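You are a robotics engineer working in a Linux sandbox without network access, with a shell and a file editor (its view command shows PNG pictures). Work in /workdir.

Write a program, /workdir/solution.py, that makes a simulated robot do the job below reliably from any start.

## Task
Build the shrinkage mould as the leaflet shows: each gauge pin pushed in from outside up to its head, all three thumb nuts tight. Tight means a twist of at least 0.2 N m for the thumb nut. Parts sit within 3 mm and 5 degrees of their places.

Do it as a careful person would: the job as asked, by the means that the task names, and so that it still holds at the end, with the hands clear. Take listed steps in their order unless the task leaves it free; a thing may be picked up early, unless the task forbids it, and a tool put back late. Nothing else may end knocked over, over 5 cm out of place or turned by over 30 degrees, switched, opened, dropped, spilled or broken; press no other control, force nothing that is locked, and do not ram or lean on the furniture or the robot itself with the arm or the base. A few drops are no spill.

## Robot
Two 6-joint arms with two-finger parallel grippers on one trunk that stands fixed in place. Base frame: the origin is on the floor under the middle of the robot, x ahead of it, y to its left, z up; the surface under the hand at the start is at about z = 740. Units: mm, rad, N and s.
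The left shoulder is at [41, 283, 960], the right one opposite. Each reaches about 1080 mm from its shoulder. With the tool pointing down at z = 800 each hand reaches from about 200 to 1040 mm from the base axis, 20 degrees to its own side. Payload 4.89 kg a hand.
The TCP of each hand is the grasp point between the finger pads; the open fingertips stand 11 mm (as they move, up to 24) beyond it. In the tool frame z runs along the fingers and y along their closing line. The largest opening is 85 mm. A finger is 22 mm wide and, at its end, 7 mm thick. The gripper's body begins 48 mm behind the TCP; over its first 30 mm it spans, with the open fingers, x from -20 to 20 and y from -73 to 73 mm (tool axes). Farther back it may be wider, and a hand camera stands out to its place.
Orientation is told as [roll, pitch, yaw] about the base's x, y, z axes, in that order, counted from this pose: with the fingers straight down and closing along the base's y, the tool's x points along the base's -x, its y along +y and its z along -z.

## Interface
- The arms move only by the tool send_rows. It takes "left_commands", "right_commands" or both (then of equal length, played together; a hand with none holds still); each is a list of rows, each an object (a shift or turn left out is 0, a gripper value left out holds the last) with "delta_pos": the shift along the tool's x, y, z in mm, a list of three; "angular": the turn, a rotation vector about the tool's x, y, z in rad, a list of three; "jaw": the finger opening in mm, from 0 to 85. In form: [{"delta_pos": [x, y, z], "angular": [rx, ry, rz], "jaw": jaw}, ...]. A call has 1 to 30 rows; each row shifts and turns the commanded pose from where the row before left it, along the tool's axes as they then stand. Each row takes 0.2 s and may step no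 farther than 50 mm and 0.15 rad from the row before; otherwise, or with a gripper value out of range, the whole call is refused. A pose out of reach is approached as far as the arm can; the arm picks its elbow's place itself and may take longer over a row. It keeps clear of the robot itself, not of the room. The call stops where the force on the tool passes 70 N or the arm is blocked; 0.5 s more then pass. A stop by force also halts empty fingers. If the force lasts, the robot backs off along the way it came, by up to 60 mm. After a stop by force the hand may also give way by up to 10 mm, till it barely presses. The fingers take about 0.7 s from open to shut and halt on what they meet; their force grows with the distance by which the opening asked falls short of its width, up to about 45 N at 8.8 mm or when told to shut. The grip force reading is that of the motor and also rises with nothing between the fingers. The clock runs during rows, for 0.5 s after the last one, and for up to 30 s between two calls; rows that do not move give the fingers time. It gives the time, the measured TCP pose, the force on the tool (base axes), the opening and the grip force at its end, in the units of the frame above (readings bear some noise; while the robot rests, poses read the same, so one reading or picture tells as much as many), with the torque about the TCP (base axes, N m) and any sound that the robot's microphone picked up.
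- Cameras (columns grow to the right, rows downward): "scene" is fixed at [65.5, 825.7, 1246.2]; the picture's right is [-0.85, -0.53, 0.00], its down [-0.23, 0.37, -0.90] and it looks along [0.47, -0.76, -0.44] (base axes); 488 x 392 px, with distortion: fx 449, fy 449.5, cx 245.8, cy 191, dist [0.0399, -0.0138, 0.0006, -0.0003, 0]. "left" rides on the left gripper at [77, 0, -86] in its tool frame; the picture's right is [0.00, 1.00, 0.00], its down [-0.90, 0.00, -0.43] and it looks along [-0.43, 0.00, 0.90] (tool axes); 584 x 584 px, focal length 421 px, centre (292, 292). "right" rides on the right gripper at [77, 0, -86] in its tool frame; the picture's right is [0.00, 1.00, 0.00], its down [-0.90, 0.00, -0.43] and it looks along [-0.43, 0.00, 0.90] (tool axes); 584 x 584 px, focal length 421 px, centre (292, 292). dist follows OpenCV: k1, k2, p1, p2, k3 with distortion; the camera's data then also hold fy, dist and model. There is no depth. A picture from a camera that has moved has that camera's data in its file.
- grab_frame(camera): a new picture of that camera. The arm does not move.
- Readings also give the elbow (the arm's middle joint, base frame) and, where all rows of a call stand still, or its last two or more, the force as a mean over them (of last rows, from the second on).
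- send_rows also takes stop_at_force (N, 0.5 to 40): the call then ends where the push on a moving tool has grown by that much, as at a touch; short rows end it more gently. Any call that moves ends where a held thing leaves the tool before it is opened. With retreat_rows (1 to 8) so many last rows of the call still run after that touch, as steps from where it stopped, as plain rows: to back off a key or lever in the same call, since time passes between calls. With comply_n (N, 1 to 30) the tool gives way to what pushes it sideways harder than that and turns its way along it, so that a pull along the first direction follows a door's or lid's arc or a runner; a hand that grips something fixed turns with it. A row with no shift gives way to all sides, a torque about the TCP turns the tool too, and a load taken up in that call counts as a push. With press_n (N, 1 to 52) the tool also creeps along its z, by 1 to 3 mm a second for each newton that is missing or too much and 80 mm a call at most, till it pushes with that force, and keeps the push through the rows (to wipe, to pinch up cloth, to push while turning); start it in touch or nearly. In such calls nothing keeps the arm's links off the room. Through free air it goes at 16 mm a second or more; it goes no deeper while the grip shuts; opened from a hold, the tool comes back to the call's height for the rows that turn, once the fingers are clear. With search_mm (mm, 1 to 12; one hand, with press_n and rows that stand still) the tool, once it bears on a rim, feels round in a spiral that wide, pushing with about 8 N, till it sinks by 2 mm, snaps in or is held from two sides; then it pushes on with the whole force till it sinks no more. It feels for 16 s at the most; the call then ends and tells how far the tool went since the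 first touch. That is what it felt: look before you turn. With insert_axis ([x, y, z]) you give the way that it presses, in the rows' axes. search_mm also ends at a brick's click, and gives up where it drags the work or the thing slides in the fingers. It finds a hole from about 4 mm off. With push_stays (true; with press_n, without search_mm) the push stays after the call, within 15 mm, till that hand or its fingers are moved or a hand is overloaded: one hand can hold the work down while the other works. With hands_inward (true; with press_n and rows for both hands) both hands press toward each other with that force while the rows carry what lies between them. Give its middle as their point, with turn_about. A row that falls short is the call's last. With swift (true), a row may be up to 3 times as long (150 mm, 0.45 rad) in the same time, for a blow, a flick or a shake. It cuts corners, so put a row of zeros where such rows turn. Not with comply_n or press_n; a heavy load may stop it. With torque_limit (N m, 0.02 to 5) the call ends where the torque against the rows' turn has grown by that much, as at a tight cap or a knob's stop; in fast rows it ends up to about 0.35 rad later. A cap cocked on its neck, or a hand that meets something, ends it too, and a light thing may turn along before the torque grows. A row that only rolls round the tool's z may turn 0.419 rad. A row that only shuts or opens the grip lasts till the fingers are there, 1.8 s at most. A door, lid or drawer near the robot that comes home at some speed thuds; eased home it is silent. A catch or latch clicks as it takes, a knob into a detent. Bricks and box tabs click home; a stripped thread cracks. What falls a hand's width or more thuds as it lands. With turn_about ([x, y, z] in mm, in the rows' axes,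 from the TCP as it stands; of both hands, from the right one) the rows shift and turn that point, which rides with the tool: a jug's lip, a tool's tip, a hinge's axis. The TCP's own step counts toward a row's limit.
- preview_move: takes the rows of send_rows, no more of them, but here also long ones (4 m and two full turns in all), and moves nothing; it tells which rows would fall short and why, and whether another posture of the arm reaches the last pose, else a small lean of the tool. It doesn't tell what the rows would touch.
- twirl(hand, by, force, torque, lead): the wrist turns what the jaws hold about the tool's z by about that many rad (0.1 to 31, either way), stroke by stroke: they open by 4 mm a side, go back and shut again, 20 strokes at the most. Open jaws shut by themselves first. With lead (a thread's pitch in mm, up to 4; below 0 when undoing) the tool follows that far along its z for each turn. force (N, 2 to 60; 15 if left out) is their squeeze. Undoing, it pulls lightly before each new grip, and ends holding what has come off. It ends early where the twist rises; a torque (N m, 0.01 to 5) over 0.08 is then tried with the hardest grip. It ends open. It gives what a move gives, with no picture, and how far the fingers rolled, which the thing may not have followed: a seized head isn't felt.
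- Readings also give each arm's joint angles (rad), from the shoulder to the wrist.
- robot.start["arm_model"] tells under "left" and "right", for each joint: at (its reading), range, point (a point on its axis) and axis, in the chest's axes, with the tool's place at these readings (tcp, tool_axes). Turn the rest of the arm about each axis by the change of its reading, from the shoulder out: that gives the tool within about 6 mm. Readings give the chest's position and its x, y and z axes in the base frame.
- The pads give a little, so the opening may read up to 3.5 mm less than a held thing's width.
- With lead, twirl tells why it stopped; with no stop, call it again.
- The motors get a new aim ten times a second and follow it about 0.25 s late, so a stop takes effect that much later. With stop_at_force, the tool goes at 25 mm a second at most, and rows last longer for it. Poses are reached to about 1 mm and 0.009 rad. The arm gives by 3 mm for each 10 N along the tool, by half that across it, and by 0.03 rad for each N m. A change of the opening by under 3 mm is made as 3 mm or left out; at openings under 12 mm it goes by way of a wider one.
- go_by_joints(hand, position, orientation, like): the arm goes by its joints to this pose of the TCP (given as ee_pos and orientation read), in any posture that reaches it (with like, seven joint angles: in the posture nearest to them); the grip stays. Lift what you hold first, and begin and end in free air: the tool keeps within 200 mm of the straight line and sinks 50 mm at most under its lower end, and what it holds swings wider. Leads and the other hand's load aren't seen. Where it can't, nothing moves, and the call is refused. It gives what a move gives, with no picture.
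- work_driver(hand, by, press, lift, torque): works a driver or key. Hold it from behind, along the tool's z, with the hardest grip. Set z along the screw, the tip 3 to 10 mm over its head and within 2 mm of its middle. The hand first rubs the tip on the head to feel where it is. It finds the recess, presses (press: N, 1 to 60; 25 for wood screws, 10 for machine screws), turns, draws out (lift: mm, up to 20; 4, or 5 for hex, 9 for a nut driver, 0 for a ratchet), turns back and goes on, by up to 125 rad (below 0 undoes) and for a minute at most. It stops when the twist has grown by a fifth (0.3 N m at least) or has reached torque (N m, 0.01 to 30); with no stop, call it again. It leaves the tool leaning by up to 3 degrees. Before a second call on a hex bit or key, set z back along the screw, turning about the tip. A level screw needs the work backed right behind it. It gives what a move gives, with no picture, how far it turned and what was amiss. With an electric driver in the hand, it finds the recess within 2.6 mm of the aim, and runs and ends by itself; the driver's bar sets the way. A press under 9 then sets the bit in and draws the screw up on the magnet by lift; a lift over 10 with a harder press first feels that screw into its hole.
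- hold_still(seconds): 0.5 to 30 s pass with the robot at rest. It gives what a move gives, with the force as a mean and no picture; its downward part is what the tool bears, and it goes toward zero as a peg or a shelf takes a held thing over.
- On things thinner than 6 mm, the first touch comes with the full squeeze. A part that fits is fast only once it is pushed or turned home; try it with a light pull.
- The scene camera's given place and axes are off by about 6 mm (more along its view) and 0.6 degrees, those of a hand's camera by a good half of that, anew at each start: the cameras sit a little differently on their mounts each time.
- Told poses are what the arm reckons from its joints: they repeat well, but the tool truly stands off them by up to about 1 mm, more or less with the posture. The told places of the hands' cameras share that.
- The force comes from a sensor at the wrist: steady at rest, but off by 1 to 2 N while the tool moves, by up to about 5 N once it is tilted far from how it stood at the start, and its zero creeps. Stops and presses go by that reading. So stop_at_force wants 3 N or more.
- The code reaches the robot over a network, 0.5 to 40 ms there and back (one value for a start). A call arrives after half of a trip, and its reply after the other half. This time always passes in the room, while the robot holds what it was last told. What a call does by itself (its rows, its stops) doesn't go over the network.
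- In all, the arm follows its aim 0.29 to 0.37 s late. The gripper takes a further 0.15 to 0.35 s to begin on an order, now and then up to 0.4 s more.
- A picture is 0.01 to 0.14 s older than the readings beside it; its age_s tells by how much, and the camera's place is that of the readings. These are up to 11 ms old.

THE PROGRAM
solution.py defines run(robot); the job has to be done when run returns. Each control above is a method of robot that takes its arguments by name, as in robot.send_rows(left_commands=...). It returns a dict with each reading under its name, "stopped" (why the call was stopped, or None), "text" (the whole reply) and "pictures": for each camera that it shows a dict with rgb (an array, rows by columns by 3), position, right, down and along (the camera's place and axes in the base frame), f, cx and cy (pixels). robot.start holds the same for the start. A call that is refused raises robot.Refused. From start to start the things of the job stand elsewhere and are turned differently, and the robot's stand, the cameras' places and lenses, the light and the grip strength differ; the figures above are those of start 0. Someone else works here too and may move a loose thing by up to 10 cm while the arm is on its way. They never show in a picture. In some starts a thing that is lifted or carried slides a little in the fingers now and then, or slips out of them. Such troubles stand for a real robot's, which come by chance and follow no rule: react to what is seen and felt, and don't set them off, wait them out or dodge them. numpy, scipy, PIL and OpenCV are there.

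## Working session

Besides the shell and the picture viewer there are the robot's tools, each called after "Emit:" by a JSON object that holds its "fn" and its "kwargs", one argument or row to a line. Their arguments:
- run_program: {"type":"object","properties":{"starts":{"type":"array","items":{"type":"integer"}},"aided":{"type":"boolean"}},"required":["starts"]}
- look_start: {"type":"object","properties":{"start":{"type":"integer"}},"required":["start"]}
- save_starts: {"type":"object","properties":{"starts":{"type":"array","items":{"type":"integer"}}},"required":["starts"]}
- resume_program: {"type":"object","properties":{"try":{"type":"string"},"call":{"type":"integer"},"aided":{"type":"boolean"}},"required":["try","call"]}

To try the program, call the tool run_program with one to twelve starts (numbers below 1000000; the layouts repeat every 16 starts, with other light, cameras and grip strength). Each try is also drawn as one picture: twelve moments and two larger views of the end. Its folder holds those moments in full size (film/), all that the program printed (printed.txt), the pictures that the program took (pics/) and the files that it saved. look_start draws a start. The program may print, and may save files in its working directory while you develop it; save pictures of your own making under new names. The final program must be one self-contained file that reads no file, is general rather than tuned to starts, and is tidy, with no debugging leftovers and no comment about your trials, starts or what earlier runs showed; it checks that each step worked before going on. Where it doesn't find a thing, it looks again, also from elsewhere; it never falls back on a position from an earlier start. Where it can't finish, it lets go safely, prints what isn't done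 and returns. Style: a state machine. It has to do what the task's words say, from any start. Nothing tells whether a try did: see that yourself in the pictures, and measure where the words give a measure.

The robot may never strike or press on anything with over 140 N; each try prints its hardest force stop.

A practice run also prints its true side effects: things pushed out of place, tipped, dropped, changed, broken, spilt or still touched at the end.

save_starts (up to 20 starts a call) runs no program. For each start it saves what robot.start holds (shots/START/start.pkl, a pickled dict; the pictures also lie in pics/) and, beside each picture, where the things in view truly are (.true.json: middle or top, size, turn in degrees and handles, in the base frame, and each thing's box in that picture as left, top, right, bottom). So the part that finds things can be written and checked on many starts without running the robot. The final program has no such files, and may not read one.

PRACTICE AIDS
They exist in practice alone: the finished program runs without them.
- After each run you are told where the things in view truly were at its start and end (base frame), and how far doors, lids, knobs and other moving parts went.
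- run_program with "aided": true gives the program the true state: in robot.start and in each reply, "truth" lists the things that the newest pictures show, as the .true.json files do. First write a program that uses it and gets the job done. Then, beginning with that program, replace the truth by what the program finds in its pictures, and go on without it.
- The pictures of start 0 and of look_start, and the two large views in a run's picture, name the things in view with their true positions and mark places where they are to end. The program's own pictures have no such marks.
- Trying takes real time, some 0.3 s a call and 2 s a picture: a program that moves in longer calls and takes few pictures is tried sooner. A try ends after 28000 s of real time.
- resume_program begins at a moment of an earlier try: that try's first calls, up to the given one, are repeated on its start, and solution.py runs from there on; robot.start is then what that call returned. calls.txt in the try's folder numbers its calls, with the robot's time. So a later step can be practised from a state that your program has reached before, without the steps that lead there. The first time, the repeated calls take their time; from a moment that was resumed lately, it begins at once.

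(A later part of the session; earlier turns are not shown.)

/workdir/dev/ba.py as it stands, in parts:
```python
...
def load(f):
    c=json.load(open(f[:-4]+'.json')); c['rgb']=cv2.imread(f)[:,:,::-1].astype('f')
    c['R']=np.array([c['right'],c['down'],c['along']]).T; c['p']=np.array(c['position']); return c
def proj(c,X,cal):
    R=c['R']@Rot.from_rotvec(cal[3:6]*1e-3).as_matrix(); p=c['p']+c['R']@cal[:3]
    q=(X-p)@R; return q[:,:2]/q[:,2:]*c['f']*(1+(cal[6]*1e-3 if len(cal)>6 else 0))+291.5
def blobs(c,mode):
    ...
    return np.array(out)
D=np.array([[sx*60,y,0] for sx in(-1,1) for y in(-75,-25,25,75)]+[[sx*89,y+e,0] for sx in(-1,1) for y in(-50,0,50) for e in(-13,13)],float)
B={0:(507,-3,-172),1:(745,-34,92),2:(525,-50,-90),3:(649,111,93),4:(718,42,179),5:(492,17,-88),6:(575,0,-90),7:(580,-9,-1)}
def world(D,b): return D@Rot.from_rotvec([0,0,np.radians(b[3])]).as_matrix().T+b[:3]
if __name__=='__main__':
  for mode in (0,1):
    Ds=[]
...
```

```bash
cd /workdir; sed -i 's/for e in(-13,13)/for e in(-12,12)/; s/for mode in (0,1)/for mode in (0,)/' dev/ba.py; python3 dev/ba.py; cat > dev/ba2.py <<'E'
from ba import *
for s in (0,2,6):
  for h in ('right','left'):
    cs=[load(f) for f in sorted(glob.glob(f'runs/005_start{s}/pics/*_{h}.png'))[-5:]]
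    bl=[blobs(c,0) for c in cs]
    x=np.r_[np.zeros(7),B[s][0],B[s][1],758,B[s][2]]
    for thr in (12,6,2.5):
        M=[]
        for c,b in zip(cs,bl):
            P=proj(c,world(D,x[7:]),x[:7]); dd=np.linalg.norm(P[:,None]-b[None],axis=2); ok=dd.min(1)<thr
            M.append((np.where(ok)[0],b[dd.argmin(1)[ok]]))
        res=lambda x,D=D:np.concatenate([(proj(c,world(D[i],x[7:]),x[:7])-u).ravel() for c,(i,u) in zip(cs,M)]+[x[:3]/30,x[3:6]/60])
        x=least_squares(res,x,loss='soft_l1',f_scale=0.5).x
    print(s,h,x,'rms %.2f'%res(x)[:-6].std())
    for c,(i,u) in zip(cs,M):
        r=least_squares(lambda b:(proj(c,world(D[i],b),x[:7])-u).ravel(),x[7:]); print('    ',r.x-x[7:],'%.2f'%r.fun.std())
E
cd dev; ln -sf ../runs runs; python3 ba2.py
```

```text
0 0 right n 100 rms 0.32 [-4.16  0.48 -2.22 10.1   3.84  7.29] [  0.65   0.86 760.8    0.02]
0 0 left n 100 rms 0.17 [ 1.86  4.53  5.92  3.08 -4.7  -0.8 ] [  0.26   0.08 759.28   0.5 ]
0 1 right n 96 rms 0.24 [  0.53   0.17  -1.87   2.43  -6.28 -12.36] [  0.48   0.09 760.45   0.28]
0 1 left n 98 rms 0.20 [-0.39 -0.97 -5.24  5.77  1.23 -2.22] [  0.13  -0.08 759.7    0.11]
0 2 right n 100 rms 0.18 [-3.8  -1.48  6.63 -3.9   1.54  3.46] [ -0.07  -0.28 760.62   0.01]
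0 2 left n 100 rms 0.20 [-1.44  2.95  0.66  2.48  3.21 -7.3 ] [ -0.16  -0.56 759.84   0.62]
0 3 right n 99 rms 0.24 [-2.59 -1.13 -3.29  2.12 -2.07  0.82] [ -0.61   0.16 761.25   0.34]
0 3 left n 100 rms 0.14 [ 4.93 -1.9   0.05 -0.12 -4.74 -6.96] [ -0.19   0.08 759.48   0.79]
0 4 right n 99 rms 0.34 [-3.83 -0.89  1.3   1.51  0.52  4.7 ] [  0.34  -0.45 761.05   0.71]
0 4 left n 99 rms 0.14 [ 0.86  3.59 -4.52  1.31  6.48 -2.63] [  0.34  -0.13 758.81   0.96]
0 5 right n 100 rms 0.19 [ 0.83  0.74  2.5   2.1  -1.18  2.07] [ -0.39  -0.14 761.12   0.07]
0 5 left n 100 rms 0.27 [-0.66  2.17 -1.32  6.75 -2.45 -5.95] [  0.04  -0.94 759.62   0.71]
0 6 right n 100 rms 0.18 [-2.23 -0.34  8.38  2.16 -0.45  2.95] [ -0.18  -0.14 760.69  -0.35]
0 6 left n 100 rms 0.38 [  0.65  -2.88   3.77   4.01   1.35 -10.78] [ -0.31  -0.66 760.15   0.57]
0 7 right n 100 rms 0.19 [1.68 0.38 4.88 1.86 5.6  1.93] [ -0.22  -0.12 760.06   0.61]
0 7 left n 100 rms 0.20 [-1.24  0.26 -3.99 -1.42  2.07 -1.97] [ -1.05  -0.39 758.96   0.81]
[[-0.01  0.01 -0.02 -0.01  0.02  0.02  0.02  0.02  0.   -0.02  0.    0.03  0.04  0.01 -0.01 -0.01 -0.03  0.01 -0.01 -0.01]
 [-0.02 -0.01  0.01 -0.   -0.01  0.01 -0.    0.02 -0.   -0.    0.01 -0.01  0.01 -0.03  0.02  0.    0.01 -0.01 -0.01 -0.01]
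 [-0.07 -0.11  0.02  0.11 -0.06 -0.02 -0.    0.04 -0.   -0.   -0.01 -0.01  0.11  0.15  0.12  0.01 -0.02 -0.02 -0.03  0.03]]
0 right [  -4.3     0.24    0.71    9.16    4.73    4.49  -13.04  507.68   -2.15  761.1  -171.81] rms 0.30
     [ 0.09  0.12 -0.12  0.  ] 0.11
     [ 0.11 -0.07 -0.11  0.03] 0.10
     [-0.02 -0.1  -0.07  0.01] 0.16
     [0.07 0.07 0.04 0.04] 0.20
     [-0.34  0.08  0.31 -0.1 ] 0.14
0 left [   1.9     4.42    6.75    2.65   -4.91   -0.41   -3.96  507.27   -2.91  759.37 -171.53] rms 0.17
     [ 0.01  0.07  0.11 -0.02] 0.09
     [ 0.05 -0.01 -0.05 -0.04] 0.09
     [ 0.01 -0.01 -0.28  0.01] 0.09
     [ 0.   -0.03  0.1  -0.04] 0.10
     [-0.09 -0.01  0.09  0.09] 0.13
2 right [ -3.8   -1.49   6.98  -3.95   1.56   3.49  -1.59 524.93 -50.28 760.65 -89.99] rms 0.18
     [-0.15  0.01  0.08 -0.  ] 0.08
     [-0.02 -0.04 -0.09  0.  ] 0.06
     [-0.01  0.01 -0.18  0.  ] 0.09
     [ 0.04 -0.06 -0.1   0.  ] 0.15
     [0.15 0.15 0.25 0.02] 0.09
2 left [ -1.44   2.94   0.9    2.45   3.2   -7.37  -1.04 524.84 -50.56 759.86 -89.38] rms 0.20
     [ 0.19 -0.12  0.05  0.  ] 0.10
     [-0.   -0.02  0.17 -0.03] 0.11
     [-0.07  0.05 -0.36 -0.01] 0.12
     [-0.03  0.05 -0.07  0.01] 0.09
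     [-0.05  0.01  0.27  0.02] 0.13
6 right [ -2.24  -0.34   8.5    2.15  -0.44   2.99  -0.51 574.82  -0.14 760.7  -90.35] rms 0.18
     [ 0.02 -0.16 -0.06  0.04] 0.07
     [-0.08  0.11 -0.14 -0.03] 0.06
     [0.1  0.1  0.09 0.01] 0.10
     [ 0.03 -0.06 -0.02 -0.01] 0.12
     [-0.07  0.02  0.1  -0.02] 0.08
6 left [  0.65  -2.88   3.43   4.02   1.33 -10.6    1.54 574.69  -0.66 760.12 -89.44] rms 0.38
     [ 0.52 -0.14 -0.2   0.04] 0.10
     [-0.03 -0.04 -0.08 -0.06] 0.11
     [-0.07 -0.01  0.04 -0.01] 0.18
     [-0.11 -0.03 -0.06  0.01] 0.10
     [-0.08  0.13  0.41  0.06] 0.16
```

```bash
cd /workdir
mkdir -p src; cat > src/10_geometry.py <<'E'


# --------------------------------------------------------------------------- geometry

X_AXIS, Y_AXIS, UP = np.eye(3)
TOOL_DOWN = np.diag([-1.0, 1.0, -1.0])
Z_TO_X = np.array([[0.0, 0.0, 1.0], [0.0, 1.0, 0.0], [-1.0, 0.0, 0.0]])


def turn(vector):
    """Rotation matrix of a rotation vector."""
    return cv2.Rodrigues(np.asarray(vector, float))[0]


def turn_of(matrix):
    """Rotation vector of a rotation matrix."""
    return Rotation.from_matrix(matrix).as_rotvec()


def about(axis, degrees):
    return turn(np.asarray(axis, float) * math.radians(degrees))


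def unit(vector):
    return vector / (np.linalg.norm(vector, axis=-1, keepdims=True) + 1e-12)


def pose(place=(0, 0, 0), axes=None):
    matrix = np.eye(4)
    matrix[:3, 3] = place
    if axes is not None:
        matrix[:3, :3] = axes
    return matrix


def inverse(T):
    return pose(-T[:3, :3].T @ T[:3, 3], T[:3, :3].T)


def carry(T, points):
    """Points of T's frame, told in the frame that T is told in."""
    return np.asarray(points, float) @ T[:3, :3].T + T[:3, 3]


def shifted(T, by):
    return pose(T[:3, 3] + by, T[:3, :3])


def heading(T):
    return math.degrees(math.atan2(T[1, 0], T[0, 0]))


def apart(A, B):
    return float(np.linalg.norm(A[:3, 3] - B[:3, 3]))


def angle_between(a, b):
    return math.degrees(math.acos(np.clip(unit(a) @ unit(b), -1, 1)))


def swing(a, b):
    """The least rotation that takes direction a to direction b."""
    return about(unit(np.cross(a, b)), angle_between(a, b))


class Solid:
    """A box, or with two radii a round body about its own z. `look` names the edges it shows."""

    def __init__(self, T, half, radii=None, look="any"):
        self.T, self.half, self.radii, self.look = T, np.asarray(half, float), radii, look

    def placed(self, T):
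        return Solid(T @ self.T, self.half, self.radii, self.look)


def box(xs, ys, zs, look="any"):
    ends = np.array([xs, ys, zs], float)
    return Solid(pose(ends.mean(1)), np.abs(ends[:, 1] - ends[:, 0]) / 2, None, look)


def post(x, y, zs, r0, r1=None, look="any"):
    radii = (r0, r0 if r1 is None else r1)
    mean = sum(radii) / 2
    return Solid(pose((x, y, sum(zs) / 2)), (mean, mean, (zs[1] - zs[0]) / 2), radii, look)


def rod(xs, r0, r1=None, look="any"):
    return post(0, 0, xs, r0, r1, look).placed(pose(axes=Z_TO_X))


class Bodies:
    """Many solids, packed for distance and sight tests."""

    def __init__(self, solids):
        self.axes = np.array([s.T[:3, :3] for s in solids]).reshape(-1, 3, 3)
        self.middle = np.array([s.T[:3, 3] for s in solids]).reshape(-1, 3)
        self.half = np.array([s.half for s in solids]).reshape(-1, 1, 3)
        self.round = np.array([s.radii is not None for s in solids], bool)

    def local(self, points, which=slice(None)):
        return (points[None] - self.middle[which, None]) @ self.axes[which]

    def distances(self, points, which=slice(None)):
        """Signed distance of each point (columns) from each solid (rows)."""
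        q, half, rounds = np.abs(self.local(points, which)), self.half[which], self.round[which]
        q[rounds, :, 0] = np.hypot(q[rounds, :, 0], q[rounds, :, 1])
        q[rounds, :, 1] = -1e3
        q -= half
        return np.sqrt((np.maximum(q, 0) ** 2).sum(2)) + np.minimum(q.max(2), 0)

    def clearance(self, points, limit):
        """Least distance of the points from the solids, capped at the limit."""
        low, high = points.min(0), points.max(0)
        near = self.distances(((low + high) / 2)[None])[:, 0] < np.linalg.norm(high - low) / 2 + limit
        return min(limit, float(self.distances(points, near).min())) if near.any() else limit

    def hide(self, eye, points, grow=0.0, until=1.0):
        """Which of the sight lines from the eye to the points pass through a solid."""
        origin = self.local(eye[None])
        way = self.local(points) - origin
        way[np.abs(way) < 1e-9] = 1e-9
        half = np.maximum(self.half + grow, 0.01)
        a, b = (-half - origin) / way, (half - origin) / way
        enter, leave = np.minimum(a, b), np.maximum(a, b)
        o, w = origin[self.round, :, :2], way[self.round, :, :2]
        ww, ow = (w * w).sum(2), (o * w).sum(2)
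        spread = ow ** 2 - ww * ((o * o).sum(2) - half[self.round, :, 0] ** 2)
        root = np.sign(spread) * np.sqrt(np.abs(spread))
        enter[self.round, :, 0], leave[self.round, :, 0] = (-ow - root) / ww, (-ow + root) / ww
        return (np.maximum(enter.max(2), 0) < np.minimum(leave.min(2), until)).any(0)


def skin(solid, step):
    """Points spread over a solid's surface."""
    ticks = [np.linspace(-h, h, max(2, int(math.ceil(2 * h / step)) + 1)) for h in solid.half]
    grid = np.stack(np.meshgrid(*ticks), -1).reshape(-1, 3)
    grid = grid[(np.abs(np.abs(grid) - solid.half) < 1e-6).any(1)]
    if solid.radii:
        grid[:, :2] = unit(grid[:, :2]) * np.abs(grid[:, :2]).max(1, keepdims=True)
    return carry(solid.T, grid)


class Shape:
    """Solids and holes (middle, outward normal, radius) in a thing's own frame."""

    def __init__(self, solids, holes=(), step=3.0):
        self.solids, self.holes, self.step = solids, holes, step
        self.bodies = Bodies(solids)
        self.skin = np.vstack([skin(s, 5.0) for s in solids])
        self.size = float(np.linalg.norm(self.skin, axis=1).max())

    def outline(self, eye):
        """The edges that show from the eye: points, tangents, points just inside, and looks."""
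        pieces = []
        for solid in self.solids:
            if solid.look:
                edges = self.round_edges if solid.radii else self.box_edges
                for p, t, inner in edges(solid, carry(inverse(solid.T), eye)):
                    pieces.append((carry(solid.T, p), t @ solid.T[:3, :3].T, carry(solid.T, inner),
                                   np.full(len(p), LOOKS.index(solid.look))))
        for middle, normal, radius in self.holes:
            if unit(eye - middle) @ normal > 0.3:
                a = unit(np.cross(normal, (0.3, 0.5, 0.8)))
                angles = np.linspace(0, 2 * np.pi, 14, endpoint=False)[:, None]
                spokes = a * np.cos(angles) + np.cross(normal, a) * np.sin(angles)
                pieces.append((middle + radius * spokes, np.cross(normal, spokes), middle + 0 * spokes,
                               np.full(len(spokes), LOOKS.index("hole"))))
        p, t, inner, look = (np.concatenate(column) for column in zip(*pieces))
        shown = ~self.bodies.hide(eye, p, -0.25)
        brass = look == LOOKS.index("brass")
        if brass.any():
            sight = unit(p - eye)
            out = unit(np.cross(t, sight))
            out *= np.sign((out * (p - inner)).sum(1, keepdims=True))
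            golden = Bodies([s for s in self.solids if s.look == "brass"])
            shown &= ~(brass & golden.hide(eye, p + 0.6 * out, until=9.0))
        return p[shown], t[shown], inner[shown], look[shown]

    def box_edges(self, solid, eye):
        for k in range(3):
            i, j = (k + 1) % 3, (k + 2) % 3
            count = int(np.clip(2 * solid.half[k] / self.step, 2, 30))
            for si, sj in itertools.product((-1, 1), repeat=2):
                if si * eye[i] > solid.half[i] or sj * eye[j] > solid.half[j]:
                    p = np.zeros((count, 3))
                    p[:, k] = ((np.arange(count) + 0.5) / count * 2 - 1) * solid.half[k]
                    inner = p.copy()
                    p[:, i], p[:, j] = si * solid.half[i], sj * solid.half[j]
                    yield p, np.tile(np.eye(3)[k], (count, 1)), inner

    def round_edges(self, solid, eye):
        (r0, r1), h = solid.radii, solid.half[2]
        bearing, reach = math.atan2(eye[1], eye[0]), math.hypot(eye[0], eye[1]) + 1e-9
        graze = math.acos(np.clip((r0 + (r1 - r0) * (eye[2] + h) / (2 * h)) / reach, -1, 1))
        count = int(np.clip(2 * h / self.step, 2, 30))
        share = ((np.arange(count) + 0.5) / count)[:, None]
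        if 0 < graze < np.pi:
            for angle in (bearing - graze, bearing + graze):
                spoke = np.array([math.cos(angle), math.sin(angle), 0])
                a, b = r0 * spoke - h * UP, r1 * spoke + h * UP
                p = a + share * (b - a)
                yield p, np.tile(unit(b - a), (count, 1)), p * UP
        for radius, z in ((r0, -h), (r1, h)):
            angles = np.linspace(0, 2 * np.pi, max(8, int(2 * np.pi * radius / self.step)), endpoint=False)
            spokes = np.stack([np.cos(angles), np.sin(angles), 0 * angles], 1)
            yield radius * spokes + z * UP, np.cross(UP, spokes), 0 * spokes
E
cat > src/00_head.py <<'E'
"""Builds the shrinkage mould: walls, end blocks, gauge pins, top frame, thumb nuts."""

import functools
import itertools
import math

import cv2
import numpy as np
from scipy.optimize import least_squares
from scipy.spatial.transform import Rotation

LOOKS = ("any", "brass", "hole", "dark")
E
cat > src/20_gripper.py <<'E'


# --------------------------------------------------------------------------- the gripper

CAMERA_IN_TOOL = pose((77, 0, -86), np.array([[0, 1, 0], [-0.9026, 0, -0.4305], [-0.4305, 0, 0.9026]]).T)


def fingertip(jaw):
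    """How far the fingertips stand beyond the TCP at this opening."""
    return math.sqrt(57.5 ** 2 - (jaw / 2 - 5.7) ** 2) - 33.0


def link(a, b, thick, wide):
    """A bar between two points (y, z) of the tool's middle plane."""
    a, b = np.array([0, *a], float), np.array([0, *b], float)
    along = unit(b - a)
    axes = np.column_stack([X_AXIS, np.cross(along, X_AXIS), along])
    return Solid(pose((a + b) / 2, axes), (wide / 2, thick / 2, (np.linalg.norm(b - a) + thick) / 2))


@functools.lru_cache(maxsize=None)
def finger_solids(jaw):
    tip, y = fingertip(jaw), jaw / 2
    elbow = 68.0 - 9.0 * (1 - jaw / 85) ** 2, -88.0 + 30.0 * (1 - jaw / 85)
    solids = []
    for s in (-1, 1):
        solids += [box((-11, 11), (s * y, s * (y + 7)), (tip - 37.5, tip)),
                   box((-8, 8), (s * (y + 7), s * (y + 13)), (tip - 40, tip - 6)),
                   link((s * (y + 7.5), tip - 44), (s * 13.2, -77), 12, 36),
                   link((s * (y + 10), tip - 45), (s * (y + 25), tip - 51), 10, 14),
                   link((s * (y + 25), tip - 51), (s * elbow[0], elbow[1]), 11, 14)]
    return solids


HAND_SOLIDS = [box((-16, 16), (-40, 40), (-100, -56)), post(0, 0, (-190, -94), 39),
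               box((-57, -30), (-21, 21), (-122, -77)), box((38, 103), (-22, 22), (-124, -77)),
               post(0, 0, (-300, -190), 48)]


@functools.lru_cache(maxsize=None)
def gripper_skin(jaw):
    fingers = finger_solids(jaw)
    return np.vstack([skin(s, 3.7 if i % 5 < 2 else 9.0) for i, s in enumerate(fingers)]
                     + [skin(s, 14.0) for s in HAND_SOLIDS])
E
cat > src/30_views.py <<'E'


# --------------------------------------------------------------------------- pictures

def sample(image, uv):
    """The image's values at an array of sub-pixel places."""
    flat = uv.reshape(-1, 2).astype(np.float32)
    grid = np.zeros((-(-len(flat) // 1024) * 1024, 2), np.float32)
    grid[:len(flat)] = flat
    values = cv2.remap(image, grid.reshape(-1, 1024, 2), None, cv2.INTER_LINEAR, borderMode=cv2.BORDER_REPLICATE)
    return values.reshape(len(grid), -1)[:len(flat)].reshape(uv.shape[:-1] + image.shape[2:])


class Camera:
    """What has been learnt about a hand's camera: how it sits on its mount, and its colour cast."""

    def __init__(self):
        self.mount, self.gains = np.eye(4), np.ones(3, np.float32)

    def balance(self, pictures):
        """Takes the commonest bright colour, the bench's, for grey."""
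        pixels = np.vstack([p[:340:4, ::4].reshape(-1, 3) for p in pictures]).astype(np.float32)
        level = pixels.mean(1)
        pixels = pixels[(level > np.percentile(level, 40)) & (pixels.max(1) < 250)]
        warmth = pixels[:, 0] / (pixels[:, 2] + 1)
        bench = np.median(pixels[warmth > np.median(warmth)], axis=0)
        self.gains = bench.mean() / bench


class View:
    """One picture of a hand's camera, with the pose it was taken from."""

    def __init__(self, picture, camera, jaw):
        self.rgb, self.camera, self.jaw = picture["rgb"], camera, round(jaw)
        self.f, self.centre = picture["f"], np.array([picture["cx"], picture["cy"]]) - 0.5
        axes = np.column_stack([picture["right"], picture["down"], picture["along"]])
        self.told = pose(picture["position"], Rotation.from_matrix(axes).as_matrix())
        self.tool = self.told @ inverse(CAMERA_IN_TOOL)
        self.fingers = Bodies([s.placed(self.tool) for s in finger_solids(self.jaw) + HAND_SOLIDS[:1]])

    @property
    def T(self):
        return self.told @ self.camera.mount

    @property
    def eye(self):
        return self.T[:3, 3]

    def project(self, points):
        T = self.T
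        q = (points - T[:3, 3]) @ T[:3, :3]
        return q[..., :2] / np.maximum(q[..., 2:], 1e-3) * self.f + self.centre

    def on_level(self, uv, z):
        """Where the sight lines of these pixels meet the level z."""
        rays = np.concatenate([(uv - self.centre) / self.f, np.ones(uv.shape[:-1] + (1,))], -1) @ self.T[:3, :3].T
        return self.eye + rays * ((z - self.eye[2]) / np.minimum(rays[..., 2:], -1e-3))

    def within(self, uv, border=2):
        return ((uv > border) & (uv < np.array(self.rgb.shape[1::-1]) - 1 - border)).all(-1)

    @functools.cached_property
    def colour(self):
        return cv2.GaussianBlur(self.rgb.astype(np.float32) * self.camera.gains, (0, 0), 0.7)

    @functools.cached_property
    def grey(self):
        return self.colour.mean(2)

    @functools.cached_property
    def light(self):
        return np.log(self.grey + 6)

    @functools.cached_property
    def brass(self):
        r, g, b = cv2.split(self.colour + 6)
        return np.log(np.minimum(r, (r + g) / 2) / b)

    @functools.cached_property
    def green(self):
        r, g, b = cv2.split(self.colour + 6)
        return np.log(g / np.maximum(r, (r + b) / 2))

    @functools.cached_property
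    def open(self):
        """1 where the picture shows the room and not the hand itself."""
        mask = np.ones(self.rgb.shape[:2], np.float32)
        to_camera = inverse(CAMERA_IN_TOOL @ self.camera.mount)
        for solid in finger_solids(self.jaw) + HAND_SOLIDS[:1]:
            q = carry(to_camera @ solid.T, np.array(list(itertools.product((-1, 1), repeat=3))) * (solid.half + 2))
            uv = q[:, :2] / np.maximum(q[:, 2:], 5) * self.f + self.centre
            cv2.fillConvexPoly(mask, cv2.convexHull(uv.astype(np.int32)), 0)
        mask[[0, -1]], mask[:, [0, -1]] = 0, 0
        return mask

    def sees(self, points):
        return sample(self.open, self.project(points)) > 0.99


def seek_edges(view, shape, T, reach, blockers):
    """Looks across a shape's outline for the picture's edges.

    Gives the outline's points, their normals in the picture, the offsets of the edges found
    (pixels) and how sharp each one is (0 to 1)."""
    p, t, inner, look = shape.outline(carry(inverse(T), view.eye))
    world = carry(T, p)
    uv = view.project(world)
    along = view.project(carry(T, p + 0.1 * t)) - uv
    usable = view.within(uv, 3) & (np.linalg.norm(along, axis=1) > 0.02)
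    usable &= ~view.fingers.hide(view.eye, world, 0.3, 0.995)
    if blockers is not None:
        usable &= ~blockers.hide(view.eye, world, until=0.99)
    if not usable.any():
        return None
    p, uv, look, along = p[usable], uv[usable], look[usable], unit(along[usable])
    normal = along[:, ::-1] * (1, -1)
    normal *= np.where(((uv - view.project(carry(T, inner[usable]))) * normal).sum(1) < 0, -1, 1)[:, None]
    steps = np.arange(-reach - 1.5, reach + 1.51, 0.5)
    grid = (uv[:, None, None] + steps[:, None, None] * normal[:, None, None]
            + np.array([-1.2, 0, 1.2])[:, None] * along[:, None, None])
    colour = sample(view.colour, grid).mean(2)
    rise = colour[:, 4:] - colour[:, :-4]
    level = np.maximum(colour.mean((1, 2)), 25)[:, None]
    slope = np.sqrt((rise ** 2).mean(2)) / level
    signed = look >= LOOKS.index("hole")
    slope[signed] = (rise.mean(2) / level)[signed]
    golden = look == LOOKS.index("brass")
    if golden.any():
        brass = sample(view.brass, grid[golden]).mean(2)
        slope[golden] = (brass[:, :-4] - brass[:, 4:]) * 0.6
    steps = steps[3:-3]
    before, here, after = slope[:, :-2], slope[:, 1:-1], slope[:, 2:]
    peaks = np.where((here >= before) & (here > after) & (here > 0), here, 0)
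    best = (np.sqrt(peaks) * np.exp(-0.5 * (steps / (0.8 * reach)) ** 2)).argmax(1)
    rows = np.arange(len(p))
    a, b, c = before[rows, best], here[rows, best], after[rows, best]
    offset = steps[best] + 0.5 * np.clip(0.5 * (a - c) / np.minimum(a - 2 * b + c, -1e-6), -0.5, 0.5)
    sharp = np.clip((peaks[rows, best] - 0.025) / 0.08, 0, 1)
    return p, normal, offset, sharp


def nudged(T, change, frame):
    """T, shifted and turned about its own origin by six amounts (mm, degrees) along a frame's axes."""
    return pose(T[:3, 3] + frame @ change[:3], turn(frame @ np.radians(change[3:])) @ T[:3, :3])


def fit_edges(views, shape, T, freedom, reaches=(5, 3, 2, 2), frame=np.eye(3), blockers=None):
    """Moves a shape until its outline lies on the edges in the views.

    `freedom` holds how far it may be expected to shift and turn (mm, degrees) along the frame's
    axes. Gives the pose and the share of the outline that the pictures bear out."""
    freedom = np.asarray(freedom, float)
    total = np.zeros(6)
    for reach in reaches:
        slopes, offsets, weights = [], [], []
        for view in views:
            found = seek_edges(view, shape, T, reach, blockers)
            if found is not None:
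                p, normal, offset, sharp = found
                uv = view.project(carry(T, p))
                slopes.append(np.stack([((view.project(carry(nudged(T, 0.01 * e, frame), p)) - uv) * normal).sum(1)
                                        for e in np.eye(6)], 1) * (100 * freedom))
                offsets.append(offset)
                weights.append(sharp)
        if not offsets:
            return T, 0.0
        J, r, w = np.vstack(slopes), np.concatenate(offsets), np.concatenate(weights)
        step = np.zeros(6)
        for scale in (reach, reach / 2, reach / 3, reach / 4, reach / 4):
            trust = w / (1 + ((r - J @ step) / scale) ** 2) ** 2
            step = np.linalg.solve(J.T @ (J * trust[:, None]) + np.eye(6), J.T @ (trust * r) - total)
        total += step
        T = nudged(T, step * freedom, frame)
    return T, float((w * np.exp(-0.5 * (r - J @ step) ** 2)).sum() / max(len(w), 30))
E
cat > dev/build.sh <<'E'
#!/bin/bash
# build.sh [extra files]: concatenates src into solution.py and dev/sol.py
cd /workdir; cat src/*.py > dev/sol.py; cat dev/sol.py "$@" > solution.py
E
chmod +x dev/build.sh; dev/build.sh
cat > dev/util.py <<'E'
import sys,glob,json,time; sys.path.insert(0,'/workdir/dev')
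from sol import *
np.set_printoptions(precision=2,suppress=True,linewidth=200)
def picture(f):
    c=json.load(open(f[:-4]+'.json')); c['rgb']=cv2.imread(f)[:,:,::-1].copy(); return c
def draw(view,items,im=None,sc=1):
    if im is None: im=cv2.resize(view.rgb[:,:,::-1],None,fx=sc,fy=sc,interpolation=cv2.INTER_CUBIC)
    for shape,T,*c in items:
        p,t,i,l=shape.outline(carry(inverse(T),view.eye))
        for u in (view.project(carry(T,p))+.5)*sc-.5:
            if abs(u).max()<1e4: cv2.circle(im,(int(u[0]*16),int(u[1]*16)),12,c[0] if c else (0,0,255),-1,cv2.LINE_AA,4)
    return im
def crop(view,items,T,r,size=400):
    uv=view.project(T[:3,3]); rad=r*view.f/np.linalg.norm(T[:3,3]-view.eye); sc=size/(2*rad)
    M=np.array([[sc,0,size/2-uv[0]*sc],[0,sc,size/2-uv[1]*sc]])
    im=cv2.warpAffine(view.rgb[:,:,::-1].copy(),M,(size,size),flags=cv2.INTER_CUBIC)
    for shape,TT,*c in items:
        p,t,i,l=shape.outline(carry(inverse(TT),view.eye))
        for u in view.project(carry(TT,p))*sc+M[:,2]:
            if abs(u).max()<1e4: cv2.circle(im,(int(u[0]*16),int(u[1]*16)),14,c[0] if c else (0,0,255),-1,cv2.LINE_AA,4)
    return im
def tile(ims,cols,out):
    ims=list(ims)
    while len(ims)%cols: ims.append(np.zeros_like(ims[0]))
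    cv2.imwrite(out,np.vstack([np.hstack(ims[i:i+cols]) for i in range(0,len(ims),cols)]))
def ortho(view,T,xs,ys,s,grid=10):
    u,v=np.meshgrid(np.arange(xs[0],xs[1],1/s),np.arange(ys[1],ys[0],-1/s))
    o=sample(view.rgb[:,:,::-1].astype('f'),view.project(carry(T,np.stack([u,v,0*u],-1)))).astype('uint8')
    g=o.copy()
    for k in range(-(-xs[0]//grid)*grid,xs[1],grid): cv2.line(g,(int((k-xs[0])*s),0),(int((k-xs[0])*s),9999),(0,0,255) if k%(5*grid)==0 else (0,200,200),1)
    for k in range(-(-ys[0]//grid)*grid,ys[1],grid): cv2.line(g,(0,int((ys[1]-k)*s)),(9999,int((ys[1]-k)*s)),(0,0,255) if k%(5*grid)==0 else (0,200,200),1)
    return cv2.addWeighted(o,.6,g,.4,0)
def measure(views,make,params,T,free,iters=(6,4,3,2,2,1.5)):
    """fits shape parameters and pose"""
    params=np.array(params,float); free=np.array(free,float)
    for reach in iters:
        sh=make(params); obs=[]
        for v in views:
            f=seek_edges(v,sh,T,reach,None)
            if f is not None: obs.append((v,)+f)
        def pts(sh2,sh):  # map outline points with the nearest solid/hole
            return
        J=[];r=[];w=[]
        for v,p,n,o,s in obs:
            e=carry(inverse(T),v.eye); uv=v.project(carry(T,p)); cols=[]
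            for k in range(6): cols.append(((v.project(carry(nudged(T,0.01*np.eye(6)[k],np.eye(3)),p))-uv)*n).sum(1)*100*free[k])
            p0=sh.outline(e)[0]; idx=np.linalg.norm(p[:,None]-p0[None],axis=2).argmin(1)
            for k in range(len(params)):
                q=params.copy(); q[k]+=1e-4; p1=make(q).outline(e)[0]
                cols.append(((v.project(carry(T,p1[idx]))-uv)*n).sum(1)*1e4*3 if len(p1)==len(p0) else 0*o)
            J.append(np.stack(cols,1)); r.append(o); w.append(s)
        J=np.vstack(J); r=np.concatenate(r); w=np.concatenate(w); st=np.zeros(J.shape[1])
        for scale in (reach,reach/2,reach/3,reach/4):
            tr=w/(1+((r-J@st)/scale)**2)**2; st=np.linalg.solve(J.T@(J*tr[:,None])+np.eye(len(st)),J.T@(tr*r))
        T=nudged(T,st[:6]*free,np.eye(3)); params+=st[6:]*3
    return params,T,(w*np.exp(-.5*(r-J@st)**2)).mean()
E
cat > dev/m1.py <<'E'
from util import *
cam=Camera(); c=np.array([1.86,4.53,5.92,3.08,-4.7,-0.8]); cam.mount=pose(c[:3],turn(c[3:]*1e-3))
fs=sorted(glob.glob('runs/005_start0/pics/*_left.png'))[1:]
cam.balance([picture(f)['rgb'] for f in fs]); print(cam.gains)
V=[View(picture(f),cam,85) for f in fs]
W={f[-12:-9]:View(picture(f),cam,85) for f in sorted(glob.glob('runs/003_start0/pics/*_left.png'))[1:]}
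B=pose((507.26,-2.92,740),about(UP,-171.5))
if __name__=='__main__':
    vs=V[-5:]+[W[k] for k in ('019','021','024','029','034')]
    p,T,s=measure(vs,lambda p:Shape([box((-p[0],p[0]),(-p[1],p[1]),(p[3],p[2]))]),[115,125,13,0],B,[1,1,0,0,0,1]); print('plate',p,T[:3,3],heading(T),s)
    mk=lambda p:Shape([s for x in(-60,60) for y in (-75,-25,25,75) for s in (post(x,y,(p[0],p[1]),p[3],look='brass'),post(x,y,(p[1],p[2]),p[3],p[4],look='brass'))],step=2.1)
    p,T,s=measure(vs,mk,[13,22,26,2.5,1.1],B,[1,1,0,0,0,1],(3,2,2,1.5)); print('dowel',p,T[:3,3],heading(T),s)
    a=ortho(W['021'],shifted(B,UP*54),(-130,130),(-130,130),3); b=ortho(W['024'],shifted(B,UP*54),(-130,130),(-130,130),3)
    c=ortho(W['031'],pose((610,260,765)),(-140,120),(-130,130),3)
    d=ortho(V[0],pose((420,300,748)),(-130,130),(-130,130),3)
    tile([a,b,c,d],2,'view/a.png')
E
python3 dev/m1.py
```

```text
[0.96 0.98 1.06]
plate [114.75 123.46  14.51  -3.46] [507.3   -2.87 740.  ] -171.53285018251074 0.802630240006443
dowel [15.47 21.4  23.    1.91  1.83] [507.24  -2.93 740.  ] -171.5162407249939 0.8710554984758248
```

View /workdir/view/a.png

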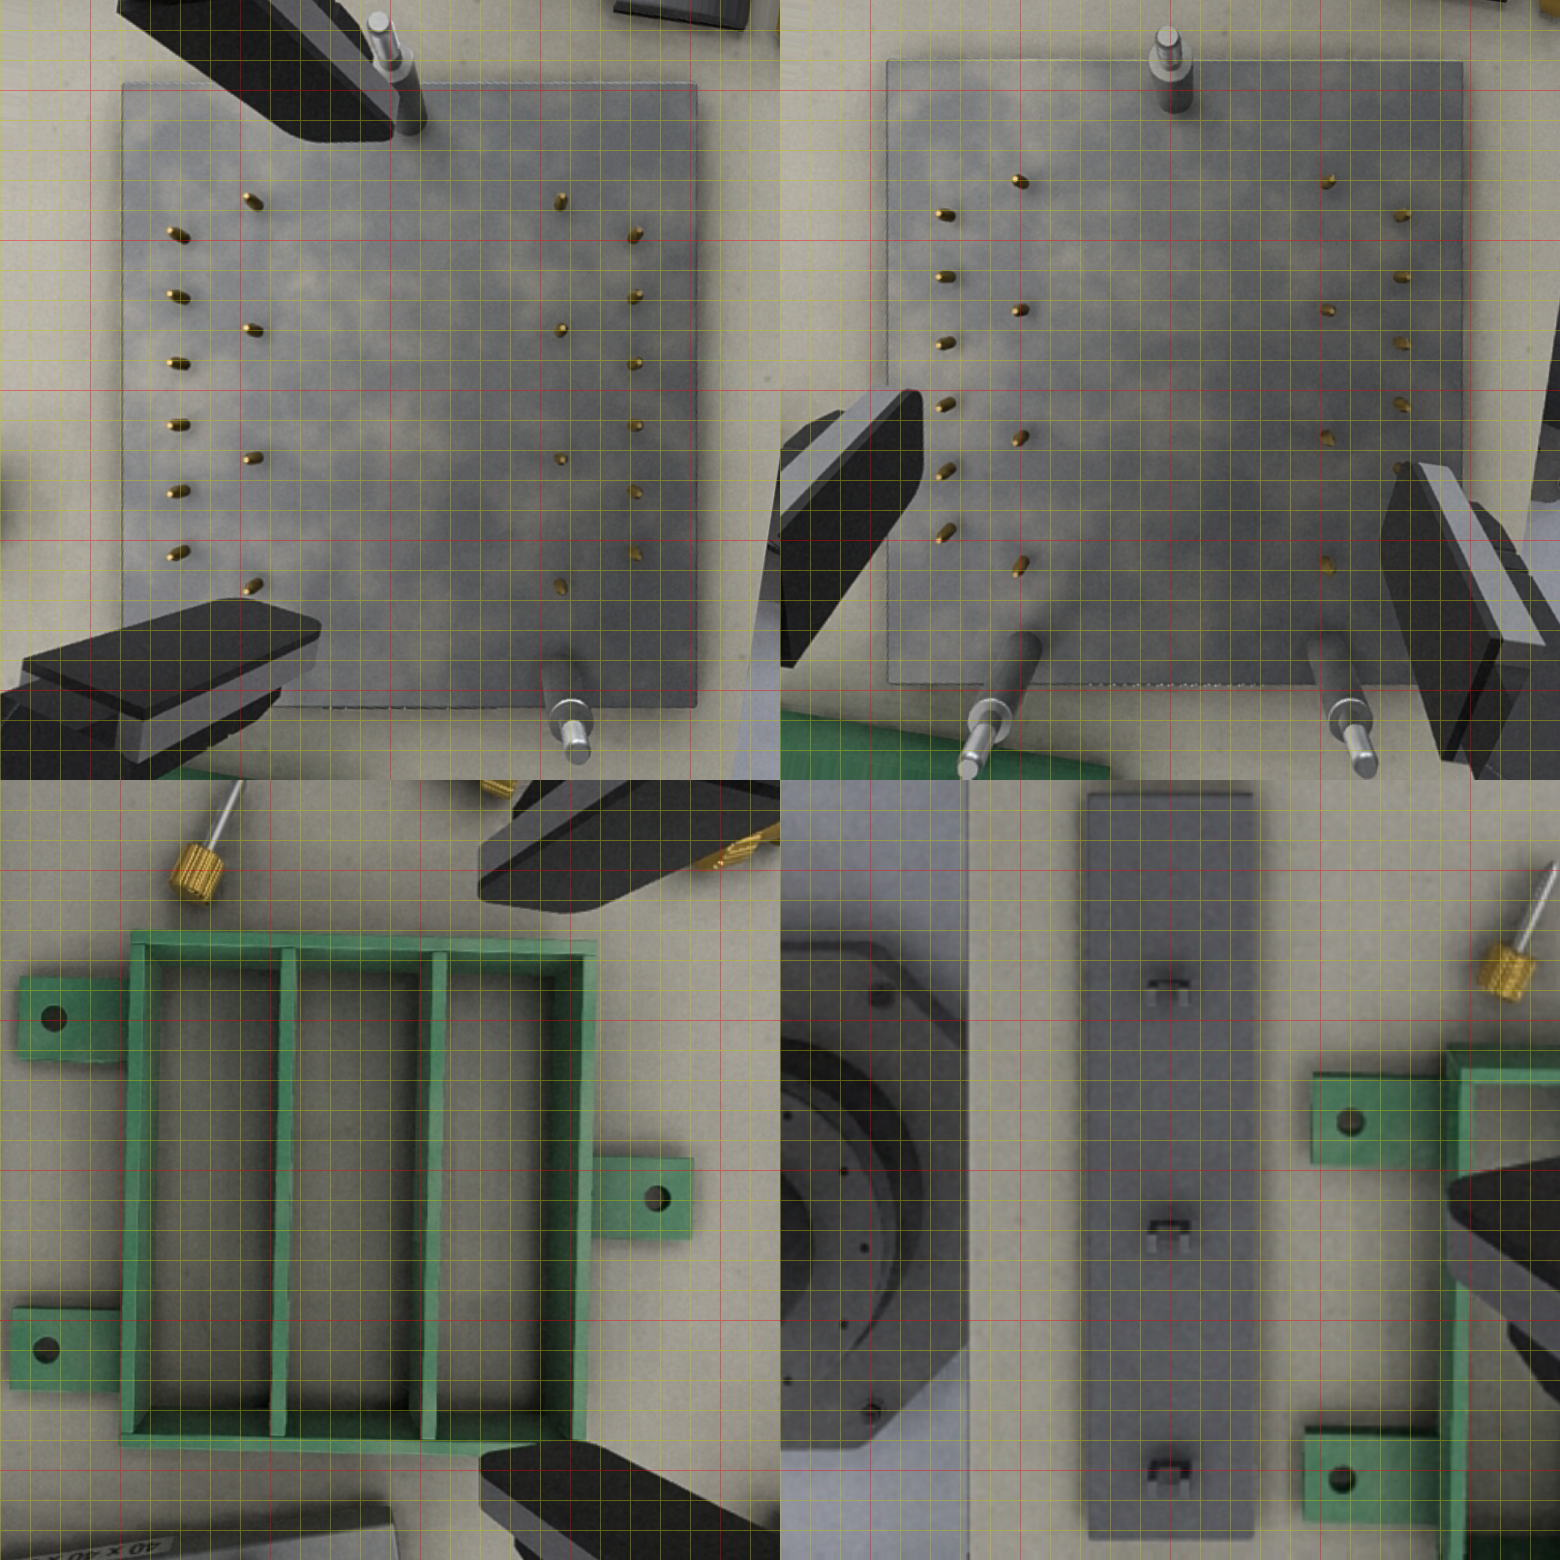

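```bash
cd /workdir; cat > dev/m2.py <<'E'
from m1 import *
ims=[]
vs=V[-5:]+[W[k] for k in ('019','021','024','029','034')]
def stud(p): return Shape([s for x,y in((0,p[0]),(p[1],-p[2]),(-p[1],-p[2])) for s in (post(x,y,(15,p[3]),p[4]),post(x,y,(p[3],p[5]),p[6]))],step=2.3)
p,T,s=measure(vs,stud,[110,60,110,54,7,76,4],B,[.01,.01,0,0,0,.01],(10,8,6,4,3,2,2)); print('stud',p,s); ims.append(crop(W['034'],[(stud(p),T)],T@pose((-60,-110,45)),50))
def frame(p):
    L,Wd,H,t,lt,ly,lx,le,lw,r=p
    return Shape([box((-L,L),(y-t,y+t),(0,H)) for y in(-75,-25,25,75)]+[box((s*L,s*Wd),(-75-t,75+t),(0,H)) for s in(-1,1)]+[box((x-lw,x+lw),(s*(75+t),s*le),(0,lt)) for x,s in((0,1),(lx,-1),(-lx,-1))],[(np.array([x,s*ly,lt]),UP,r) for x,s in((0,1),(lx,-1),(-lx,-1))],step=4.1)
vs=[W['031'],W['034'],V[1],V[4],V[0],V[5]]
p,T,s=measure(vs,frame,[80,85,25,2.5,5,110,60,122,15,4.5],pose((590,239,740),about(UP,-91.3)),[3,3,0,0,0,2],(10,8,6,4,3,2,2)); print('frame',p,T[:3,3],heading(T),s); ims.append(crop(W['034'],[(frame(p),T)],T,130))
pin=lambda p:Shape([rod((-7.5,p[0]),p[1],look='brass'),rod((p[0],p[2]),p[3]),rod((p[2],p[4]),p[3],p[5])],step=1.7)
vs=[W['044'],W['039'],W['031'],V[0],V[1]]
T0=pose((539,380,747.5),about(UP,65))@pose((-16.5,0,0))
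p,T,s=measure(vs,pin,[7.5,7.5,36,2.8,40.5,1.2],T0,[3,3,2,0,3,5],(10,8,6,4,3,2,2)); print('pin',p,T[:3,3],T[:3,0],s); ims.append(crop(W['044'],[(pin(p),T)],T@pose((16,0,0)),35))
nut=lambda p:Shape([rod((-5,p[0]),p[1],look='brass'),rod((p[0],p[2]),p[3],look='brass'),rod((p[2],p[4]),p[5],look='brass')],step=1.7)
v=W['039']; a=v.on_level(np.array([249,355.]),752); b=v.on_level(np.array([284,286.]),750)
T0=pose(a,swing(X_AXIS,b-a)); vs=[W['036'],W['039'],W['031'],W['041'],V[1]]
p,T,s=measure(vs,nut,[5,12,21,7,25,9],T0,[3,3,2,0,5,5],(10,8,6,4,3,2,2)); print('nut',p,T[:3,3],T[:3,0],s); ims.append(crop(W['036'],[(nut(p),T)],T@pose((10,0,0)),30))
blk=lambda p:Shape([box((-p[0],p[0]),(-p[1],p[1]),(0,p[2]))],[(np.array([0,s*p[3],p[2]]),UP,p[4]) for s in(-1,1)]+[(np.array([s*p[0],0,p[5]]),s*X_AXIS,p[6]) for s in(-1,1)],step=2.1)
vs=[W['046'],W['019'],W['029'],W['034'],V[4]]
p,T,s=measure(vs,blk,[9,19.5,40,12,2.7,20,3],pose((688,69,740),about(UP,-166)),[2,2,0,0,0,2]); print('block',p,T[:3,3],heading(T),s); ims.append(crop(W['029'],[],T@pose((0,0,20)),35))
tray=lambda p:Shape([box((-p[0],p[0]),(-p[1],p[1]),(0,p[2]))])
p,T,s=measure([V[0],V[1],V[5],V[4],W['031'],W['044']],tray,[124,27,8],pose((420,301,740),about(UP,90)),[3,3,0,0,0,2],(8,6,4,3,2)); print('tray',p,T[:3,3],heading(T),s)
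ims.append(crop(V[5],[(tray(p),T)],T,130))
tile(ims,3,'view/a.png')
# leaflet corners
def tri(obs):
    A=[];b=[]
    for v,uv in obs:
        d=unit(v.on_level(np.array(uv,float),v.eye[2]-100)-v.eye) if 0 else unit(v.T[:3,:3]@np.r_[(np.array(uv)-v.centre)/v.f,1]); M=np.eye(3)-np.outer(d,d); A.append(M); b.append(M@v.eye)
    return np.linalg.lstsq(np.vstack(A),np.concatenate(b),rcond=None)[0]
u=lambda x,y,c,r:(583.5-(x-642*c)/1.1,583.5-(y-642*r)/1.1)
print('BL',tri([(W['003'],u(203,465,0,0)),(W['008'],u(677,466,1,0)),(W['006'],u(183,1036,0,1))]))
print('BR',tri([(W['013'],u(1731,414,2,0)),(W['008'],u(1226,416,1,0)),(W['015'],u(1755,983,2,1))]))
print('TR',tri([(W['013'],u(1720,12,2,0)),(W['008'],u(1234,12,1,0))]))
for n,a,b in (('pTL',(1593,273),(1597,816)),('pTR',(1712,273),(1740,812)),('pBR',(1716,404),(1741,965)),('pBL',(1600,410),(1604,973))):
    print(n,tri([(W['013'],u(*a,2,0)),(W['015'],u(*b,2,1))]))
E
python3 dev/m2.py
```

```text
[0.96 0.98 1.06]
stud [109.93  60.   110.    54.66   7.41  74.3    3.73] 0.7464548623268462
frame [ 79.11  79.2   26.29   2.4    2.37 114.6   60.53 124.13   9.21  10.65] [589.08 245.12 740.  ] -91.39637171168725 0.5970701477743261
pin [ 7.32  7.84 38.15  0.84 40.41  0.08] [532.8  365.82 746.23] [0.43 0.9  0.03] 0.731729552456445
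nut [ 5.22 13.3  25.57  7.59 25.67 10.6 ] [644.87 405.91 753.27] [-0.89  0.45 -0.06] 0.5557105950141316
block [ 9.24 19.31 38.38 12.    2.25 19.54  3.11] [688.65  69.76 740.  ] -166.18364679670438 0.8289213006905325
tray [124.38  28.11   7.14] [420.26 299.61 740.  ] 90.03086499414262 0.7723438982673058
BL [841.66 224.35 743.76]
BR [ 890.58 -191.03  743.  ]
TR [1039.75 -173.91 1004.18]
pTL [952.69 -81.66 837.17]
pTR [ 938.15 -172.23  845.26]
pBR [ 876.44 -172.94  769.57]
pBL [879.77 -86.81 760.14]
```

View /workdir/view/a.png

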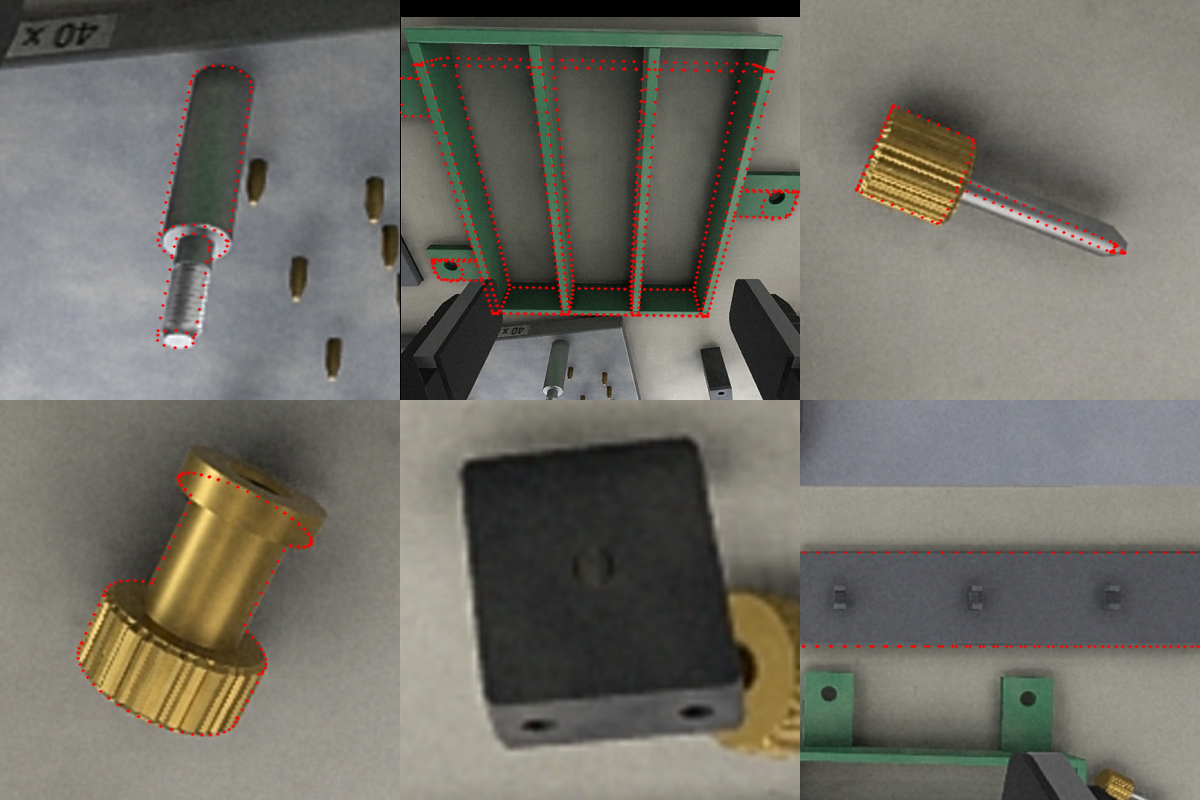

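```bash
cd /workdir; cat > dev/m3.py <<'E'
from m1 import *
ims=[]; Z=738.6
def frame(p):
    L,Wd,H,t,lt,ly,lx,le,lw,r=p
    return Shape([box((-L,L),(y-t,y+t),(0,H)) for y in(-75,-25,25,75)]+[box((s*L,s*Wd),(-75-t,75+t),(0,H)) for s in(-1,1)]+[box((x-lw,x+lw),(s*(75+t),s*le),(0,lt)) for x,s in((0,1),(lx,-1),(-lx,-1))],[(np.array([x,s*ly,lt]),UP,r) for x,s in((0,1),(lx,-1),(-lx,-1))],step=4.1)
vs=[W['031'],W['034'],V[1],V[4],V[0],V[5]]
p,T,s=measure(vs,frame,[80,85,26,2.5,5,110,60,122,15,4.5],pose((589,253,Z),about(UP,-91.3)),[3,3,0,0,0,2],(8,6,4,3,2,2)); print('frame',p,T[:3,3],heading(T),s); ims.append(crop(W['034'],[(frame(p),T)],T,130))
pin=lambda p:Shape([rod((-7.5,p[0]),p[1],look='brass'),rod((p[0],p[2]),p[3],look='dark'),rod((p[2],p[4]),p[3],p[5],look='dark')],step=1.7)
vs=[W['044'],W['039'],W['031'],V[0],V[1]]
T0=pose((532.8,365.8,746.2),about(UP,64.5))
p,T,s=measure(vs,pin,[7.5,7.5,36,2.8,40.5,1.2],T0,[3,3,2,0,3,5],(3,2,2)); print('pin',p,T[:3,3],T[:3,0],s); ims.append(crop(W['044'],[(pin(p),T)],T@pose((16,0,0)),35))
nut=lambda p:Shape([rod((-5,p[0]),p[1],look='brass'),rod((p[0],p[2]),p[3],look='brass'),rod((p[2],p[4]),p[5],look='brass')],step=1.7)
T0=pose((644.87,405.91,753),swing(X_AXIS,np.array([-.89,.45,-.08]))); vs=[W['036'],W['039'],W['031'],W['041'],V[1]]
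p,T,s=measure(vs,nut,[5,13,25,7.5,30,10.5],T0,[3,3,2,0,5,5],(5,4,3,2,2)); print('nut',p,T[:3,3],T[:3,0],s); ims.append(crop(W['036'],[(nut(p),T)],T@pose((10,0,0)),30))
def leaf(p):
    a,b,c,d,w,h=p
    return Shape([box((-.5,0),(a,b),(c,d)),box((0,1),(-w,w),(0,h))])
vs=[W[k] for k in('003','006','008','010','013','015')]
T0=pose((866,16.5,742),about(UP,6.7)@about(Y_AXIS,29.5))
v=W['015']; S=T0@pose(axes=np.array([[0,0,-1],[-1,0,0],[0,1,0.]]))
ims2=[ortho(W['013'],S,(-60,230),(-20,320),2),ortho(W['003'],S,(-230,60),(-20,320),2)]
p,T,s=measure(vs,leaf,[-195,-107,17,117,209,297],T0,[5,0,3,0,3,2],(12,8,6,4,3,2,2)); print('leaf',p,T[:3,3],heading(T),T[:3,2],s)
ims.append(crop(W['013'],[(leaf(p),T)],T@pose((0,-100,150)),170))
cam2=Camera(); c=np.array([-4.16,0.48,-2.22,10.1,3.84,7.29]); cam2.mount=pose(c[:3],turn(c[3:]*1e-3))
U=[View(picture(f),cam2,85) for f in sorted(glob.glob('runs/005_start0/pics/*_right.png'))[1:]]
wall=lambda p:Shape([box((-p[0],p[0]),(-p[1],p[1]),(0,p[2]))],[(np.array([s*p[3],0,p[2]]),UP,p[4]) for s in(-1,1)],step=2.1)
p,T,s=measure(U[:6],wall,[98,5,40,60,2.4],pose((847,-343,740),about(UP,-29)),[2,2,0,0,0,2]); print('wall',p,T[:3,3],heading(T),s)
ims.append(ortho(U[1],pose((645,-310,748)),(-125,125),(-125,125),1.6))
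ims.append(crop(U[0],[],pose((444,-416,761)),60))
tile(ims,3,'view/a.png')
E
python3 dev/m3.py
```

```text
[0.96 0.98 1.06]
frame [ 80.97  85.89  27.77   2.33   5.99 110.14  60.1  123.07  14.81   4.64] [589.21 251.84 738.6 ] -91.37583934101384 0.8012438358644498
pin [ 7.39  7.81 36.52  3.09 41.19  0.32] [532.82 365.84 746.36] [0.42 0.91 0.02] 0.4718855015627972
nut [ 5.25 13.28 25.14  7.57 30.15 10.44] [644.87 405.92 753.36] [-0.89  0.45 -0.07] 0.6944877680663628
leaf [-197.56 -106.57   14.96  113.86  209.52  300.35] [864.97  16.5  743.73] 6.689683471812081 [0.49 0.06 0.87] 0.8581863368091617
wall [97.99  5.   37.2  60.64  2.56] [ 847.42 -341.74  740.  ] -29.21145384467755 0.7958948772174232
```

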